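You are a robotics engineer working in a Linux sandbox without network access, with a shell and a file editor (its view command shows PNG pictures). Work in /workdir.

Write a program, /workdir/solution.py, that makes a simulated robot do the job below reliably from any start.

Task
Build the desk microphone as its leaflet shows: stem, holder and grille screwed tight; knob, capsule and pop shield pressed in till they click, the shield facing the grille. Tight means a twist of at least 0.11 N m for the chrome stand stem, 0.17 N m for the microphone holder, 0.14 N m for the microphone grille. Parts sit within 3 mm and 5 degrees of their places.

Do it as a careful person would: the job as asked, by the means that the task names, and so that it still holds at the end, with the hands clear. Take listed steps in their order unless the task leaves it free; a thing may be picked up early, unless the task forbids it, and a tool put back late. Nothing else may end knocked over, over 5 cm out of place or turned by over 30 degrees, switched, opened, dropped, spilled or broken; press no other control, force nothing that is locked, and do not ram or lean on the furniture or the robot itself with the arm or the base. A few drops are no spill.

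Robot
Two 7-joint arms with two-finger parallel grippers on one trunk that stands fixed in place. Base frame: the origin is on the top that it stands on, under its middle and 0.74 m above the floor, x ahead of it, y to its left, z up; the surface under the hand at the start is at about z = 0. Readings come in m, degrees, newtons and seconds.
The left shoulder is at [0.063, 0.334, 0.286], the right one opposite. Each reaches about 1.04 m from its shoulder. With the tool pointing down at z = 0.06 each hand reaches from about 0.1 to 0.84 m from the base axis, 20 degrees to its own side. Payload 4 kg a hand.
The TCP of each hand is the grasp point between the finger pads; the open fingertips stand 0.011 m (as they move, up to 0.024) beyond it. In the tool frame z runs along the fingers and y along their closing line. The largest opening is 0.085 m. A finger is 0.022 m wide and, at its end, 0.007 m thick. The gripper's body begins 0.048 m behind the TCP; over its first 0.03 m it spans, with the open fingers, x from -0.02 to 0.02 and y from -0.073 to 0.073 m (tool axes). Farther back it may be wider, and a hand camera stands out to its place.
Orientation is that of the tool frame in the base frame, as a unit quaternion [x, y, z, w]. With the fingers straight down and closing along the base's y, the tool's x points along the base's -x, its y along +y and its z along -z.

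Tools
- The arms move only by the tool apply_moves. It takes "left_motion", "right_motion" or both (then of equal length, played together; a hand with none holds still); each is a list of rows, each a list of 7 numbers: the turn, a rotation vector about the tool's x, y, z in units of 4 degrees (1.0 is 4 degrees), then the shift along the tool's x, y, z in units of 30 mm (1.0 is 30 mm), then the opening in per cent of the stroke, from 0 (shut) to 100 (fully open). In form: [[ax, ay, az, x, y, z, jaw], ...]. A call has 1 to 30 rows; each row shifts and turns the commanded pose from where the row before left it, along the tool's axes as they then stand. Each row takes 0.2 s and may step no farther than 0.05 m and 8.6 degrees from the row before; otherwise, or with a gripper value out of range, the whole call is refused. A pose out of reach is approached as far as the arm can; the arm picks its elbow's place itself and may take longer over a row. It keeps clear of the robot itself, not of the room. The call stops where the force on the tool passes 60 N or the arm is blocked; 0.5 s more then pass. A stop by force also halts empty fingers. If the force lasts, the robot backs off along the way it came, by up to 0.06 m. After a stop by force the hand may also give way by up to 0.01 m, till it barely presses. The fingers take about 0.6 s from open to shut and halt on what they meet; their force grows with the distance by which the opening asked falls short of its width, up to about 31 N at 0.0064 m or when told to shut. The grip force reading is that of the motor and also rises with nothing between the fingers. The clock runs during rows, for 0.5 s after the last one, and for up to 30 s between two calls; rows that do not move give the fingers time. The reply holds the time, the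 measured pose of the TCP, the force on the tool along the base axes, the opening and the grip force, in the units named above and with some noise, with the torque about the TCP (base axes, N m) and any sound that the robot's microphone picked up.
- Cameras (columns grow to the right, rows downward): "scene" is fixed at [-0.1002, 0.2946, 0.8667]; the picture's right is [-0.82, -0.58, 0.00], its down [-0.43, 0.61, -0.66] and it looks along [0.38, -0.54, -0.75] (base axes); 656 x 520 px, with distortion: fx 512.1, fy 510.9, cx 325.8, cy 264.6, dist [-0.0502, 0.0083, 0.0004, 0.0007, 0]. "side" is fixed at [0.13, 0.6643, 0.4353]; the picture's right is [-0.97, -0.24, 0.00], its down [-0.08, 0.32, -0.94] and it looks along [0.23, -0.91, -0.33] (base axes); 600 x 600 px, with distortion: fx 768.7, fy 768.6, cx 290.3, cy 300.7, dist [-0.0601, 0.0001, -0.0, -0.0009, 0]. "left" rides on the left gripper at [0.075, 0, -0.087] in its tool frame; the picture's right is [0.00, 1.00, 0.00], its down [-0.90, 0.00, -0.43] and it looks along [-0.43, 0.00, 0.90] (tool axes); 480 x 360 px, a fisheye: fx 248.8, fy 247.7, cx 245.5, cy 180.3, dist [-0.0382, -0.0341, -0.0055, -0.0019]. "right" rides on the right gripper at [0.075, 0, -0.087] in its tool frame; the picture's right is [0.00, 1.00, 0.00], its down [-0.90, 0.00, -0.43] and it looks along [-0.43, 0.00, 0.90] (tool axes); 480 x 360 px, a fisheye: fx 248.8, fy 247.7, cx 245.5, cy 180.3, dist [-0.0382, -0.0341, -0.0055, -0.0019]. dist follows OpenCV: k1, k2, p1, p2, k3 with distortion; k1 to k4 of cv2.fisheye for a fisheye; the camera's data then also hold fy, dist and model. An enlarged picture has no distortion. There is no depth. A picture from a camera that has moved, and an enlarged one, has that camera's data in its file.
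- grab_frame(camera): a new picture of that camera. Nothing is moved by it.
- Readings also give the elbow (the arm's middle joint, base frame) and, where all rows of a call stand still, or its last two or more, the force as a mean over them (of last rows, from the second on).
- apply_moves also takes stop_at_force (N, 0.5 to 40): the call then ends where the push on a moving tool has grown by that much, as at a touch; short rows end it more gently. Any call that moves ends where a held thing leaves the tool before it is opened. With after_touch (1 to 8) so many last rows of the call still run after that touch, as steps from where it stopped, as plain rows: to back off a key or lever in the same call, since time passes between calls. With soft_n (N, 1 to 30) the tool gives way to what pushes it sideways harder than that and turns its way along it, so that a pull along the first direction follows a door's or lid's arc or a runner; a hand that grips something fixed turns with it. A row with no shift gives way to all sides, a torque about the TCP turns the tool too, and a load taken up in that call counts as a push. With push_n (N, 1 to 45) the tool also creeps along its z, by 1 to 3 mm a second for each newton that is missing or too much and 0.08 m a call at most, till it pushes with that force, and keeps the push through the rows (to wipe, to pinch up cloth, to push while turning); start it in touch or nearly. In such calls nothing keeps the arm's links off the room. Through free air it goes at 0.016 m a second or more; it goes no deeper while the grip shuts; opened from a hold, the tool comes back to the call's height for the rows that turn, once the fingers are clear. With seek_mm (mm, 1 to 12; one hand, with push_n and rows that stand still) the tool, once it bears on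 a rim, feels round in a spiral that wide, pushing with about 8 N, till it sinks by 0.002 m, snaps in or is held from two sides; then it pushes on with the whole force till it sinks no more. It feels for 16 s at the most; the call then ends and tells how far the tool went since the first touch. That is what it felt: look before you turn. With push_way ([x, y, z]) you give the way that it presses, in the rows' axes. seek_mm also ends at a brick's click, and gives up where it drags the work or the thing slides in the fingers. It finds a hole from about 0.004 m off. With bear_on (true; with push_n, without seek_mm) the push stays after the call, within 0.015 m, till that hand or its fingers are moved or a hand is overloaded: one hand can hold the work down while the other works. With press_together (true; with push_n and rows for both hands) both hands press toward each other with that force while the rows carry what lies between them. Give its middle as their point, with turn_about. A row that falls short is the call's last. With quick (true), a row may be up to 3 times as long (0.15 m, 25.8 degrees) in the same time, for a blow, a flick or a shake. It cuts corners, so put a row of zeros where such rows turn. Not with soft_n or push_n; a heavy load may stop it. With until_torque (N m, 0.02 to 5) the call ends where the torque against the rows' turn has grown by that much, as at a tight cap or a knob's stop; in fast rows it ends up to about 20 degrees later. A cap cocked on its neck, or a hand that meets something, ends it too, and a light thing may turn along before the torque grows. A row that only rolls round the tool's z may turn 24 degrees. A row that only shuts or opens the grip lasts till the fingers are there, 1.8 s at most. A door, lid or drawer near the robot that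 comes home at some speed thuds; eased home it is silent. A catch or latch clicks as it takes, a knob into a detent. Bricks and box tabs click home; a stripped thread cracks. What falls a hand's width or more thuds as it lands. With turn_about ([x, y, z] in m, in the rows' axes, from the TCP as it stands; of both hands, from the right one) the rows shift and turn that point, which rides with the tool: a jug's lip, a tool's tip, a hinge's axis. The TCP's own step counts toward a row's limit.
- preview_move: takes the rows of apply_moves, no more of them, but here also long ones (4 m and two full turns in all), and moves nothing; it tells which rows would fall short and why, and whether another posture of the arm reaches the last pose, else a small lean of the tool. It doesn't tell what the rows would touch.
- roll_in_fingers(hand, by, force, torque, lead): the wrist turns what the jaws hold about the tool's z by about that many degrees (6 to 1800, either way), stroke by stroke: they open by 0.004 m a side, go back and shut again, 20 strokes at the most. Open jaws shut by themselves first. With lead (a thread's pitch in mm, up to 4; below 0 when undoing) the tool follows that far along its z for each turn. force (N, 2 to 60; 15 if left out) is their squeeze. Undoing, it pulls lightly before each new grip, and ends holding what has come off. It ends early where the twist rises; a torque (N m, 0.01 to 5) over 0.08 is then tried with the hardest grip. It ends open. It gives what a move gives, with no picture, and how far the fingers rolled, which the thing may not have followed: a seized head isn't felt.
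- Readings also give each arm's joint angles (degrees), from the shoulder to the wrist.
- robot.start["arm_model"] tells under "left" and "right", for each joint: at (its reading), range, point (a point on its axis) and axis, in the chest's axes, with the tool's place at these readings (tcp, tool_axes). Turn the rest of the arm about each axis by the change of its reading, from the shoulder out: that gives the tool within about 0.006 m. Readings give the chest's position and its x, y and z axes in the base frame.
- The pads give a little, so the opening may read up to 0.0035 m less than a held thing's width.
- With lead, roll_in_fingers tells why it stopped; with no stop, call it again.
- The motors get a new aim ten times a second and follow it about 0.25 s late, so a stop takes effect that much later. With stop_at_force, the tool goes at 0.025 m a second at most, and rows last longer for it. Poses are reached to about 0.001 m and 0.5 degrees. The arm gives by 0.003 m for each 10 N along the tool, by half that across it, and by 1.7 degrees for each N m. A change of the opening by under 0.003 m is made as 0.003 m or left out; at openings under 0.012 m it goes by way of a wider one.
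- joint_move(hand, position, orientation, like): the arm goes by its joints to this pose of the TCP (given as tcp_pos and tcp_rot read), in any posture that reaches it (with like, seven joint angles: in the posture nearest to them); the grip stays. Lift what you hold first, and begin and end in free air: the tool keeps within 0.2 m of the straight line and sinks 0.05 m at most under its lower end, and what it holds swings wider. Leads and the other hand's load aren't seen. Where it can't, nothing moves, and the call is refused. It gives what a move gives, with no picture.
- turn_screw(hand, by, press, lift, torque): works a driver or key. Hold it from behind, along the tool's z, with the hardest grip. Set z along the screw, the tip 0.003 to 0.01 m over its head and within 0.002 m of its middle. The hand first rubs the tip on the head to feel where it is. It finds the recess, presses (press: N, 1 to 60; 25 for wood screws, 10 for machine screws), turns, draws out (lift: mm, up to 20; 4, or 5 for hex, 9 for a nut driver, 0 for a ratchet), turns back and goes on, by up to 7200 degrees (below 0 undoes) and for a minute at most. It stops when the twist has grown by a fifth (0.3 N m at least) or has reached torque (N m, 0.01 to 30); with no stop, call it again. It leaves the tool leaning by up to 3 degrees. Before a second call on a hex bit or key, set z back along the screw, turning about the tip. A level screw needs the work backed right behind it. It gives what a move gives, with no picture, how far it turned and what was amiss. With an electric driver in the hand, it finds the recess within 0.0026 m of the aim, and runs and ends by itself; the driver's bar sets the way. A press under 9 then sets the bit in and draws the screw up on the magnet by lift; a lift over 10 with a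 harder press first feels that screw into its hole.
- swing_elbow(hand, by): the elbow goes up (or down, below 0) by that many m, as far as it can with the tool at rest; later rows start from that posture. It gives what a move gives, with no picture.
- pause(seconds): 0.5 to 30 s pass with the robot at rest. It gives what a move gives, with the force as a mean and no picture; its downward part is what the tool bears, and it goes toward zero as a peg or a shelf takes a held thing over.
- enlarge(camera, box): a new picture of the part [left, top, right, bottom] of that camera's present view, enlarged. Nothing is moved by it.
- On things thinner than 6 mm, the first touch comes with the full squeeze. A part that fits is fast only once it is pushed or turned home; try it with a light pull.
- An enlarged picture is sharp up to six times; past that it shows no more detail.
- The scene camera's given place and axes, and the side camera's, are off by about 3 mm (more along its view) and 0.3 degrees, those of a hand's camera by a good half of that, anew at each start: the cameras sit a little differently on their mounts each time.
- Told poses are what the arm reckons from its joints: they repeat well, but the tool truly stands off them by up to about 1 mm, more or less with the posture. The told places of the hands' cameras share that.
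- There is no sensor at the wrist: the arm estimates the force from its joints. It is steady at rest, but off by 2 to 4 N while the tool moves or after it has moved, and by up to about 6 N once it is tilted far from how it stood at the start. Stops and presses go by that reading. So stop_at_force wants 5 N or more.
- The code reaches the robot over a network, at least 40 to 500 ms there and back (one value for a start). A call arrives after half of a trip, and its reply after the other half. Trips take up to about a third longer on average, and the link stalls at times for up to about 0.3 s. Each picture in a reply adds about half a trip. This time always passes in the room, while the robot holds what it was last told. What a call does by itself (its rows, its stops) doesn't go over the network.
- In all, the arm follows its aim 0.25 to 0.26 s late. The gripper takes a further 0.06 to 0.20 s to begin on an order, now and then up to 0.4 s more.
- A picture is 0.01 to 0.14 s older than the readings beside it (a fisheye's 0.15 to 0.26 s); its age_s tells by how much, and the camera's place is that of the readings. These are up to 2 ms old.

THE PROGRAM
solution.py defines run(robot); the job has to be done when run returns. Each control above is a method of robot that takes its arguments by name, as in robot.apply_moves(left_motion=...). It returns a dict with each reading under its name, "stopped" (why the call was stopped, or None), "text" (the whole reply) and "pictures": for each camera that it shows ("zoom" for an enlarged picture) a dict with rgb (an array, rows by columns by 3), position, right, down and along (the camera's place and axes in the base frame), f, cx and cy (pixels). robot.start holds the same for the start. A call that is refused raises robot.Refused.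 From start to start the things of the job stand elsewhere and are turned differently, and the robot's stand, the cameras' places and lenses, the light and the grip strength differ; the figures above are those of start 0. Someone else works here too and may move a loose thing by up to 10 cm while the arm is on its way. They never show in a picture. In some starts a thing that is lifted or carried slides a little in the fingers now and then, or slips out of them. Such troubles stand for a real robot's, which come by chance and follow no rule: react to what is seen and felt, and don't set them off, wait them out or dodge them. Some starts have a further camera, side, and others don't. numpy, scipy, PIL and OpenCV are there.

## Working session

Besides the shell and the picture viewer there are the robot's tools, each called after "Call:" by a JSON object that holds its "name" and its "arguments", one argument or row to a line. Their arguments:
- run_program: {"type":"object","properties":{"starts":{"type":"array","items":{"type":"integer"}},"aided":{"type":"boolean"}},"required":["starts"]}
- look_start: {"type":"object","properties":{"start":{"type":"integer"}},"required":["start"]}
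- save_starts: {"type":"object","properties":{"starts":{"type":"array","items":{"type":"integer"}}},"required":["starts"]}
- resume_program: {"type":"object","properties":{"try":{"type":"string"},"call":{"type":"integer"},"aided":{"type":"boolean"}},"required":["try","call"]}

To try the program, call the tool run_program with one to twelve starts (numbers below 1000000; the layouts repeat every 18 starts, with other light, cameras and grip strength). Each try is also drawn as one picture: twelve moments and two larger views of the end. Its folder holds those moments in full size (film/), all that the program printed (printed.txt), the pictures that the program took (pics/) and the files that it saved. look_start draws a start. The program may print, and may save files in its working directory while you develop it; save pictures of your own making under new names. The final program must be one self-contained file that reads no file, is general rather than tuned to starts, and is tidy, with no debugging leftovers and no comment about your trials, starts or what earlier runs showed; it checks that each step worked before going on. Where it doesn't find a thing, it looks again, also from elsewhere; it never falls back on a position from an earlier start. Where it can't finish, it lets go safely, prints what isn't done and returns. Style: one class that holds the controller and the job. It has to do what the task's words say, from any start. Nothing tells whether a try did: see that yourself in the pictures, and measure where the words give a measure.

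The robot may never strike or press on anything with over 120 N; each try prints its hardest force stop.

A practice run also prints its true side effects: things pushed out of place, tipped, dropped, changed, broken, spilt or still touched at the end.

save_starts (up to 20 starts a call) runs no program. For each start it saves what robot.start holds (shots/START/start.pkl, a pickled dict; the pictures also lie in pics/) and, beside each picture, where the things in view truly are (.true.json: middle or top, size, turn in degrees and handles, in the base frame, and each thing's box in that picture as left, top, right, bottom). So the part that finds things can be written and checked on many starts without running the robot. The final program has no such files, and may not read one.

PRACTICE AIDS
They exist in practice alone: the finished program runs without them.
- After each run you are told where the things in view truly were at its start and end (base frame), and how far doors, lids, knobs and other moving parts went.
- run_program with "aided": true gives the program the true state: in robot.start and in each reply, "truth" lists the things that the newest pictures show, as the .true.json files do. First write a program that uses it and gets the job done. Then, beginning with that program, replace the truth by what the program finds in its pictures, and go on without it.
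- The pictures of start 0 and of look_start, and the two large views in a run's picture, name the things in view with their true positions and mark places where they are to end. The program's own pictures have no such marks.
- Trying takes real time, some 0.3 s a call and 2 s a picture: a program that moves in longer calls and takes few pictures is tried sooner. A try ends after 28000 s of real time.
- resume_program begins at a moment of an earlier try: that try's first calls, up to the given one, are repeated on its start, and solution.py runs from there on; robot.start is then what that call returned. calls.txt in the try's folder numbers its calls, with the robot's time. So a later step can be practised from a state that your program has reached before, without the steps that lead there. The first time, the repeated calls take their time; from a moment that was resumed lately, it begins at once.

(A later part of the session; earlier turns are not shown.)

```bash
cd /workdir; wc -l src/*.py dev/*.py; cat src/a_geometry.py src/b_arm.py src/c_parts.py
```

```text
  135 src/a_geometry.py
  136 src/b_arm.py
  146 src/c_parts.py
  235 src/d_vision.py
  195 src/dd_search.py
   74 src/de_grips.py
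  269 src/e_control.py
  139 src/f_find.py
  140 src/g_handle.py
   44 dev/ba.py
    4 dev/build.py
   12 dev/cal.py
   36 dev/collect.py
   70 dev/lib0.py
    9 dev/mont.py
   16 dev/ov.py
   26 dev/show.py
 1686 total
"""Builds the desk microphone in the order of its leaflet.

Lengths are in metres and angles in degrees unless a name says otherwise. A pose is a 4 x 4 matrix in
the robot's base frame. A part's own frame has its origin in the middle of its foot and z along its axis.
"""
from itertools import cycle, product
from types import SimpleNamespace

import cv2
import numpy as np
from numpy.lib.stride_tricks import sliding_window_view
from scipy.spatial import cKDTree
from scipy.spatial.transform import Rotation

HANDS = ("left", "right")
UP = np.array([0.0, 0.0, 1.0])
CIRCLE = np.array([(np.cos(a), np.sin(a), 0.0) for a in np.arange(16) * np.pi / 8])


# ---------------------------------------------------------------- geometry

def unit(vector):
    vector = np.asarray(vector, float)
    return vector / np.maximum(np.linalg.norm(vector, axis=-1, keepdims=True), 1e-12)


def pose(position=(0, 0, 0), rotation=np.eye(3)):
    matrix = np.eye(4)
    matrix[:3, :3], matrix[:3, 3] = rotation, position
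    return matrix


def twist_pose(twist):
    """The pose for three shifts and a rotation vector in radians."""
    return pose(twist[:3], Rotation.from_rotvec(twist[3:]).as_matrix())


def inverse(matrix):
    return np.linalg.inv(matrix)


def transform(matrix, points):
    return np.asarray(points, float) @ matrix[:3, :3].T + matrix[:3, 3]


def shifted(matrix, shift):
    return pose(matrix[:3, 3] + shift, matrix[:3, :3])


def turn(axis, degrees):
    return Rotation.from_rotvec(unit(axis) * np.radians(degrees)).as_matrix()


def heading(degrees):
    return np.array([np.cos(np.radians(degrees)), np.sin(np.radians(degrees)), 0.0])


def azimuth(vector):
    return float(np.degrees(np.arctan2(vector[1], vector[0])))


def angle_between(first, second):
    return float(np.degrees(np.arccos(np.clip(unit(first) @ unit(second), -1, 1))))


def frame(z_axis, x_hint=(1.0, 0.013, 0.007)):
    """The rotation with this z axis whose x axis lies nearest to the hint."""
    z_axis = unit(z_axis)
    y_axis = unit(np.cross(z_axis, x_hint))
    return np.column_stack([np.cross(y_axis, z_axis), y_axis, z_axis])


def pointing_down(camera_azimuth):
    return frame(-UP, heading(camera_azimuth))


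def blend(start, end, share):
    swing = Rotation.from_matrix(start[:3, :3].T @ end[:3, :3]).as_rotvec()
    return pose(start[:3, 3] + share * (end[:3, 3] - start[:3, 3]),
                start[:3, :3] @ Rotation.from_rotvec(share * swing).as_matrix())


def gap(start, end):
    """The distance and the angle between two poses."""
    swing = Rotation.from_matrix(start[:3, :3].T @ end[:3, :3]).magnitude()
    return float(np.linalg.norm(end[:3, 3] - start[:3, 3])), float(np.degrees(swing))


def cylinder(start, end, radius):
    """A solid cylinder: its signed distance function and points that enclose it."""
    start, end = np.asarray(start, float), np.asarray(end, float)
    middle, axis, half = (start + end) / 2, unit(end - start), np.linalg.norm(end - start) / 2

    def distance(points):
        offset = points - middle
        along = offset @ axis
        radial = np.sqrt(np.maximum(np.einsum("...i,...i", offset, offset) - along ** 2, 0)) - radius
        axial = np.abs(along) - half
        return np.minimum(np.maximum(radial, axial), 0) + np.hypot(np.maximum(radial, 0), np.maximum(axial, 0))
    rim = 1.02 * radius * CIRCLE @ frame(axis).T
    return SimpleNamespace(distance=distance, corners=np.vstack([start + rim, end + rim]))


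def box(place, low, high):
    """A solid box between two corners in the frame of a pose."""
    middle, half = np.add(low, high) / 2, np.subtract(high, low) / 2

    def distance(points):
        excess = np.abs((points - place[:3, 3]) @ place[:3, :3] - middle) - half
        x, y, z = np.moveaxis(excess, -1, 0)
        outside = np.maximum(excess, 0)
        return np.minimum(np.maximum(np.maximum(x, y), z), 0) + np.sqrt(np.einsum("...i,...i", outside, outside))
    return SimpleNamespace(distance=distance, corners=transform(place, list(product(*zip(low, high)))))


def heap(points, height):
    """A solid that rises to this height over the points."""
    tree = cKDTree(points[:, :2])

    def distance(queries):
        aside = tree.query(queries[..., :2])[0]
        return np.maximum(queries[..., 2] - height, aside - 0.015)
    return SimpleNamespace(distance=distance, corners=points)


def clearance(centres, radii, solids):
    """The least room between sets of spheres and the solids, one value for each set and 0.06 at most."""
    room = np.full(centres.shape[:-2], 0.06)
    middles = centres.mean(-2)
    extents = (np.linalg.norm(centres - middles[..., None, :], axis=-1) + radii).max(-1)
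    for solid in solids:
        near = solid.distance(middles) - extents < room
        if near.any():
            room[near] = np.minimum(room[near], (solid.distance(centres[near]) - radii).min(-1))
    return room

# ---------------------------------------------------------------- arm and hand

CAMERA_MOUNT = pose([0.075, 0, -0.087], np.array([[0, 1, 0], [-0.9026, 0, -0.4305], [-0.4305, 0, 0.9026]]).T)
FULL_OPENING = 0.085
PAD_HALF_WIDTH, PAD_LENGTH = 0.011, 0.0375
ELBOW_SWINGS = (0, 35, -35, 70, -70)


def fingertip(opening):
    """How far the fingertips stand beyond the TCP at this opening."""
    return float(np.interp(opening, [0, 0.01, 0.022, 0.045, 0.06, 0.075, 0.085],
                           [0.0239, 0.0242, 0.0239, 0.0218, 0.0189, 0.0146, 0.0109]))


def finger_spheres(opening):
    """Rows of x, y, z and radius that cover both fingers in the tool frame."""
    half, tip = opening / 2, fingertip(opening)
    rows = [(x, half + 0.0035, tip - 0.0035 - 0.0075 * k, 0.0035) for x in (-0.0075, 0, 0.0075) for k in range(5)]
    rows += [(x, half + y, tip, 0.0) for x in (-PAD_HALF_WIDTH, PAD_HALF_WIDTH) for y in (0, 0.007)]
    rows += [(x, half + 0.0085, tip - 0.01 - 0.009 * k, 0.005) for x in (-0.003, 0.003) for k in range(4)]
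    knuckle = np.array([0.055 + 0.12 * opening, -0.061 - 0.27 * opening])
    for share in np.linspace(0, 1, 4):
        outer = knuckle + share * (np.array([half + 0.023, tip - 0.046]) - knuckle)
        inner = (1 - share) * np.array([0.0127, -0.078]) + share * np.array([half + 0.007, tip - 0.044])
        rows += [(x, *outer, 0.009) for x in (-0.007, 0.007)] + [(x, *inner, 0.006) for x in (-0.014, 0, 0.014)]
    rows = np.array(rows)
    return np.vstack([rows, rows * [1, -1, 1, 1]])


def palm_spheres():
    """Rows of x, y, z and radius that cover the gripper's body, the cameras and the wrist."""
    rows = [(0, 0, -0.068, 0.02), (0.082, 0, -0.102, 0.022), (0.055, 0, -0.115, 0.012), (0, 0, -0.31, 0.058)]
    rows += [(0, y, -0.085, 0.022) for y in (-0.022, 0.022)]
    rows += [(0.06, y, -0.148, 0.022) for y in (-0.03, 0, 0.03)]
    rows += [(-0.042, y, z, 0.018) for y in (-0.008, 0.008) for z in (-0.089, -0.107)]
    rows += [(0.022 * np.cos(a), 0.022 * np.sin(a), -0.11, 0.018) for a in np.radians(np.arange(0, 360, 45))]
    rows += [(0, 0, z, 0.044) for z in np.arange(-0.135, -0.3, -0.03)]
    return np.array(rows)


PALM = palm_spheres()


def hand_spheres(*openings):
    return np.vstack([PALM] + [finger_spheres(opening) for opening in openings])


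def carried_by(tools, spheres):
    """The spheres' centres at each of the tool poses."""
    return spheres[:, :3] @ np.swapaxes(tools[..., :3, :3], -1, -2) + tools[..., None, :3, 3]


def arm_chain(model, chest):
    """The joints of one arm in the base frame."""
    limits = np.array(model["range"], float)
    return SimpleNamespace(
        at=np.array(model["at"], float), low=limits[:, 0], high=limits[:, 1],
        point=transform(chest, model["point"]), axis=unit(model["axis"]) @ chest[:3, :3].T,
        tool=chest @ pose(model["tcp"], Rotation.from_matrix(np.array(model["tool_axes"]).T).as_matrix()))


def forward(arm, joints):
    """The tool poses, joint points and joint axes for rows of joint angles."""
    count = len(joints)
    rotation, shift = np.tile(np.eye(3), (count, 1, 1)), np.zeros((count, 3))
    points, axes = np.empty((count, 7, 3)), np.empty((count, 7, 3))
    for j in range(7):
        points[:, j], axes[:, j] = rotation @ arm.point[j] + shift, rotation @ arm.axis[j]
        angle = np.radians(joints[:, j] - arm.at[j])[:, None, None]
        skew = np.cross(np.eye(3), arm.axis[j])
        rotation = rotation @ (np.eye(3) + np.sin(angle) * skew + (1 - np.cos(angle)) * (skew @ skew))
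        shift = points[:, j] - rotation @ arm.point[j]
    tools = np.tile(np.eye(4), (count, 1, 1))
    tools[:, :3, :3], tools[:, :3, 3] = rotation @ arm.tool[:3, :3], rotation @ arm.tool[:3, 3] + shift
    return tools, points, axes


def wrapped(degrees):
    return (np.asarray(degrees) + 180) % 360 - 180


def solve_joints(arm, targets, seeds, rounds=12):
    """Joint angles that reach the targets with the seeds' elbow swing, and whether they do."""
    joints = np.array(seeds, float)
    for _ in range(rounds):
        tools, points, axes = forward(arm, joints)
        swing = Rotation.from_matrix(targets[:, :3, :3] @ np.swapaxes(tools[:, :3, :3], 1, 2)).as_rotvec()
        error = np.hstack([targets[:, :3, 3] - tools[:, :3, 3], 0.3 * swing])
        jacobian = np.concatenate([np.cross(axes, tools[:, None, :3, 3] - points), 0.3 * axes], 2)
        jacobian[:, 2] = 0
        normal = np.swapaxes(jacobian, 1, 2) @ jacobian + 1e-4 * np.eye(6)
        step = np.degrees(jacobian @ np.linalg.solve(normal, error[..., None]))[..., 0]
        joints += step / np.maximum(np.abs(step).max(1, keepdims=True) / 30, 1)
    return joints, np.linalg.norm(error, axis=1) < 0.001


def postures(arm, targets):
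    """For each target the postures with the elbow up: joint angles and whether they reach it."""
    seeds = np.array([[0, 20, swing, 90, 0, 70, 0] for swing in ELBOW_SWINGS], float)
    _, points, _ = forward(arm, seeds)
    wrists = targets[:, :3, 3] - 0.31 * targets[:, :3, 2] - arm.point[0]
    resting = points[:, 5] - arm.point[0]
    facing = np.arctan2(wrists[:, 1], wrists[:, 0])[:, None] - np.arctan2(resting[:, 1], resting[:, 0])
    seeds = np.tile(seeds, (len(targets), 1, 1))
    seeds[..., 0] = wrapped(np.degrees(facing)) * np.sign(arm.axis[0, 2])
    repeated = np.repeat(targets, len(ELBOW_SWINGS), 0)
    plain, reached = solve_joints(arm, repeated, seeds.reshape(-1, 7), 22)
    flipped, reached_flipped = solve_joints(arm, repeated, plain * [1, 1, 1, 1, 1, -1, 1] + [0, 0, 0, 0, 180, 0, 180], 6)
    shape = (len(targets), len(ELBOW_SWINGS))
    return (wrapped(np.concatenate([plain.reshape(*shape, 7), flipped.reshape(*shape, 7)], 1)),
            np.concatenate([reached.reshape(shape), reached_flipped.reshape(shape)], 1))


def strain(arm, joints):
    """How awkward postures are: near a joint's limit, a straight wrist or a low elbow; infinite if out of range."""
    spare = np.minimum(joints - arm.low, arm.high - joints)
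    comfortable = np.array([40, 25, 40, 10, 40, 15, 45])
    cost = 2 * (np.clip(1 - spare / comfortable, 0, 1) ** 2).sum(-1) + (joints[..., 2] / 70) ** 2
    cost += 2 * np.clip(1 - np.abs(joints[..., 5]) / 25, 0, 1) ** 2 + 2 * np.clip(1 - joints[..., 3] / 30, 0, 1) ** 2
    return np.where((spare > [5, 5, 5, 2, 8, 4, 8]).all(-1), cost, np.inf)


def between(corners):
    """Rows of joint angles in small steps from each posture to the next."""
    return np.vstack([np.linspace(a, b, int(np.abs(b - a).max() / 3) + 2) for a, b in zip(corners, corners[1:])])


def limb_spheres(points):
    """Centres and radii of spheres along the upper arm and the forearm."""
    shares = np.linspace(0, 1, 7)[:, None]
    upper = points[..., 1:2, :] + shares[3:] * (points[..., 3:4, :] - points[..., 1:2, :])
    lower = points[..., 3:4, :] + shares[1:] * (points[..., 5:6, :] - points[..., 3:4, :])
    centres = np.concatenate([upper, lower], -2)
    return centres, np.full(centres.shape[-2], 0.058)



# ---------------------------------------------------------------- the things

def lathe(*profile, painted=(), mirrors=()):
    """A solid of revolution from (radius, height) corners in mm, listed from its foot round the outside.

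    Painted rims are edges of colour alone. Mirrors are polished stretches, as radius, foot and top.
    """
    profile = np.array(profile, float) / 1000
    radius, height = profile.max(0)
    solid = np.zeros((int(height / 1e-4) + 3, int(radius / 1e-4) + 8), np.uint8)
    mirrored = np.where(profile[:, :1] == 0, profile - [5e-4, 0], profile)
    cv2.fillPoly(solid, [np.round((mirrored / 1e-4 + [5, 1]) * 16).astype(np.int32)], 1, shift=4)
    solid = cv2.erode(solid, np.ones((3, 3), np.uint8), borderValue=0)[1:, 5:]
    solid[:, :2] = solid[:, 2:3]
    before, after = unit(profile - np.roll(profile, 1, 0)), unit(np.roll(profile, -1, 0) - profile)
    rims = np.column_stack([profile, before, after])[profile[:, 0] > 0]
    rims = np.vstack([rims] + [[r / 1000, z / 1000, 1, 0, 0, 1] for r, z in painted])
    return SimpleNamespace(profile=profile, radius=radius, height=height, solid=solid.astype(bool), rims=rims,
                           mirrors=np.reshape(mirrors, (-1, 3)) / 1000)


def rounded(radius, height, fillet):
    """The corners of a rounded upper edge."""
    return [(radius - fillet * (1 - np.cos(a)), height - fillet * (1 - np.sin(a)))
            for a in np.radians(np.linspace(0, 90, 6))]


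def loop(*corners):
    return [(corners[k - 1], corners[k]) for k in range(len(corners))]


def rectangle(half_x, half_y, z):
    return loop((-half_x, -half_y, z), (half_x, -half_y, z), (half_x, half_y, z), (-half_x, half_y, z))


def bulk(shape, count=60):
    """Points spread evenly through a solid of revolution."""
    rows, columns = np.nonzero(shape.solid)
    volume = np.cumsum(columns + 0.5)
    chosen = np.searchsorted(volume, (np.arange(count) + 0.5) / count * volume[-1])
    angles = np.radians(137.5) * np.arange(count)
    return 1e-4 * np.column_stack([columns[chosen] * np.cos(angles), columns[chosen] * np.sin(angles), rows[chosen]])


def model(colour, lathes=(), lines=(), middle=None, inside=None):
    """How a thing looks: its colour, and edges from solids of revolution, each at a pose, and straight lines."""
    lathes = [(shape, pose()) if hasattr(shape, "profile") else shape for shape in lathes]
    middle = np.array([0, 0, lathes[0][0].height / 2] if middle is None else middle, float)
    inside = transform(lathes[0][1], bulk(lathes[0][0])) if inside is None else np.array(inside, float)
    corners = [transform(offset, [(r, 0, z) for r, z in shape.profile]) for shape, offset in lathes] + list(lines)
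    return SimpleNamespace(colour=colour, lathes=lathes, lines=list(lines), middle=middle, inside=inside,
                           size=float(np.linalg.norm(np.vstack(corners) - middle, axis=1).max()))


SHAPES = {
    "ring": lathe((21.55, 1), (22.5, 0), (27.9, 0), (27.9, 10.8), (27, 11.7), (21.55, 11.7)),
    "body": lathe((0, 0), (19.8, 0), (20.9, 1.1), (20.9, 85), (16.75, 85), (16.75, 92), (15.8, 93), (5.7, 93),
                  (4.3, 91.2), (4.3, 83), (0, 83), painted=[(20.9, 78), (20.9, 81)]),
    "knob": lathe((0, 11), (3.2, 11), (3.2, 1.4), (4.5, 0), (11, 0), (11, 16), (10, 17), (0, 17)),
    "capsule": lathe((0, 0), (2.8, 0), (3.9, 1.3), (3.9, 8), (11.1, 8), (11.1, 12), (12.2, 12), (12.2, 26.3),
                     (11.5, 27), (0, 27), painted=[(9.9, 27.3)]),
    "holder": lathe((0, 11), (4.9, 11), (4.9, 1.4), (6.2, 0), (13.9, 0), (13.9, 6), (25.4, 13), (25.4, 46),
                    (23.1, 46), (21.25, 44), (21.25, 16), (0, 16)),
    "grille": lathe((0, 48), (17.3, 38), (17.3, 1), (18.3, 0), (21.1, 0), (21.1, 10.1), (20.3, 10.1), (20.3, 37),
                    (19.6, 41), (17.6, 44.8), (14, 48.2), (8, 51), (0, 52)),
    "stem": lathe((0, 13), (4.9, 13), (4.9, 1.4), (6.2, 0), (10.5, 0), (10.5, 16), (9, 18.2), (9, 55), (4.75, 55),
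                  (4.75, 62.7), (3.9, 64), (0, 64), mirrors=[(10.5, 0, 16), (9, 18.2, 55)]),
}
COLOURS = dict(ring="orange", body="teal", knob="orange", capsule="gold", holder="black", grille="metal", stem="metal")
MODELS = {name: model(COLOURS[name], [shape]) for name, shape in SHAPES.items()}

BOARD_TOP, BASE_TOP, DISC_AT = 0.012, 0.02, 0.198
STUD_AT, SHAFT_AT, SOCKET_AT = np.array([[0, 0, BASE_TOP], [-0.04, -0.052, BASE_TOP], [-0.062, 0, BASE_TOP]])
BASE_ON_BOARD, STAND_AT = np.array([[0.015, 0, BOARD_TOP], [0.055, -0.235, BOARD_TOP]])
LEAFLET_SLOPE = pose(rotation=turn((0, 1, 0), 30))
MODELS["base"] = model("black", [
    lathe((0, 0), (79.9, 0), *rounded(79.9, 20, 4), (0, 20)),
    (lathe((0, 0), (4.75, 0), (4.75, 8), (4.5, 10.5), (4, 12), (0, 12)), pose(STUD_AT)),
    (lathe((0, 2), (3, 2), (3, 10.2), (2.2, 11), (0, 11)), pose(SHAFT_AT)),
    (lathe((0, 0), (4.3, 0), (4.3, 0.01), (0, 0.01)), pose(SOCKET_AT - 0.0015 * UP))], middle=STUD_AT)
MODELS["shield"] = model("black", [
    (lathe((0, 2.9), (30.9, 2.9), (30.9, 0), (35.9, 0), (35.9, 6), (30.9, 6), (30.9, 3.1), (0, 3.1)),
     pose((-0.003, 0, DISC_AT), frame((1, 0, 0), UP))),
    lathe((0, 13.5), (6, 13.5), (7.4, 15), *rounded(7.4, 50, 2), (3.4, 50), (3.4, 162), (0, 162))], middle=(0, 0, 0.117))
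MODELS["board"] = model("grey", lines=rectangle(0.11, 0.295, BOARD_TOP) + rectangle(0.115, 0.3, BOARD_TOP),
                        middle=(0, 0, 0), inside=[(x, y, BOARD_TOP) for x in (-0.1, 0.1) for y in np.linspace(-0.28, 0.28, 9)])
MODELS["leaflet"] = model("unwooden", lines=[transform(LEAFLET_SLOPE, line) for line in loop(
    (0, -0.21, 0), (0, 0.21, 0), (0, 0.21, 0.3), (0, -0.21, 0.3))], middle=(0, 0, 0), inside=transform(
    LEAFLET_SLOPE, [(0, y, z) for y in np.linspace(-0.205, 0.205, 9) for z in (0.005, 0.05, 0.1, 0.15)]))


def middle_of(name, place):
    return transform(place, MODELS[name].middle)


def depth_below(name, rotation):
    """How far a part's lowest point lies under its middle when it is turned like this."""
    radii, heights = SHAPES[name].profile.T
    return float((radii * np.hypot(*rotation[:2, 2]) - (heights - MODELS[name].middle[2]) * rotation[2, 2]).max())


def resting(name, rotation, spot):
    """The pose of a part that is turned like this and has its lowest point at the spot's height."""
    return pose(spot + depth_below(name, rotation) * UP - rotation @ MODELS[name].middle, rotation)


def slices(name):
    """Foot, top and radius of each of the cylinders that make up a part."""
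    starts, ends = SHAPES[name].profile, np.roll(SHAPES[name].profile, -1, 0)
    return [(a[1], b[1], max(a[0], b[0])) for a, b in zip(starts, ends) if b[1] > a[1] and a[0] + b[0] > 0]


def part_spheres(name, place):
    """Rows of x, y, z and radius that cover the outside of a part."""
    if name == "shield":
        rows = [(0, 0, z, 0.0075 if 0.014 < z < 0.05 else 0.004) for z in np.arange(0.004, 0.165, 0.006)]
        rows += [(0, 0.031 * c, DISC_AT + 0.031 * s, 0.006) for c, s, _ in CIRCLE]
    else:
        shape = SHAPES[name]
        rows = [(*((max(r for low, high, r in slices(name) if low <= z <= high) - 0.002) * way + z * UP), 0.002)
                for z in np.linspace(0.002, shape.height - 0.002, int(shape.height / 0.012) + 2) for way in CIRCLE]
    rows = np.array(rows)
    return np.column_stack([transform(place, rows[:, :3]), rows[:, 3]])


def solids(name, place):
    """Solids that cover a thing."""
    def upright(foot, top, radius, x=0.0, y=0.0):
        return cylinder(*transform(place, [(x, y, foot), (x, y, top)]), radius)

    if name == "board":
        return [box(place, (-0.115, -0.3, 0), (0.115, 0.3, BOARD_TOP)), upright(0, 0.022, 0.005, -0.06, 0.145),
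                box(place, (-0.08, -0.145, 0), (-0.06, -0.125, 0.022)), box(place, STAND_AT - 0.012, STAND_AT + 0.0135)]
    if name == "base":
        return [upright(0, BASE_TOP, 0.08), upright(0, 0.032, 0.005), upright(0, 0.032, 0.005, *SHAFT_AT[:2])]
    if name == "leaflet":
        return [box(place @ LEAFLET_SLOPE, (0, -0.21, 0), (0.1, 0.21, 0.306)),
                box(place, (0.06, -0.21, 0), (0.2, 0.21, 0.1))]
    if name == "wall":
        return [box(place, (0, -2, 0), (1, 2, 2))]
    if name == "shield":
        return [upright(0, 0.05, 0.0075), upright(0, 0.17, 0.004),
                cylinder(*transform(place, [(-0.003, 0, DISC_AT), (0.003, 0, DISC_AT)]), 0.036)]
    return [upright(0, SHAPES[name].height, SHAPES[name].radius)]
```

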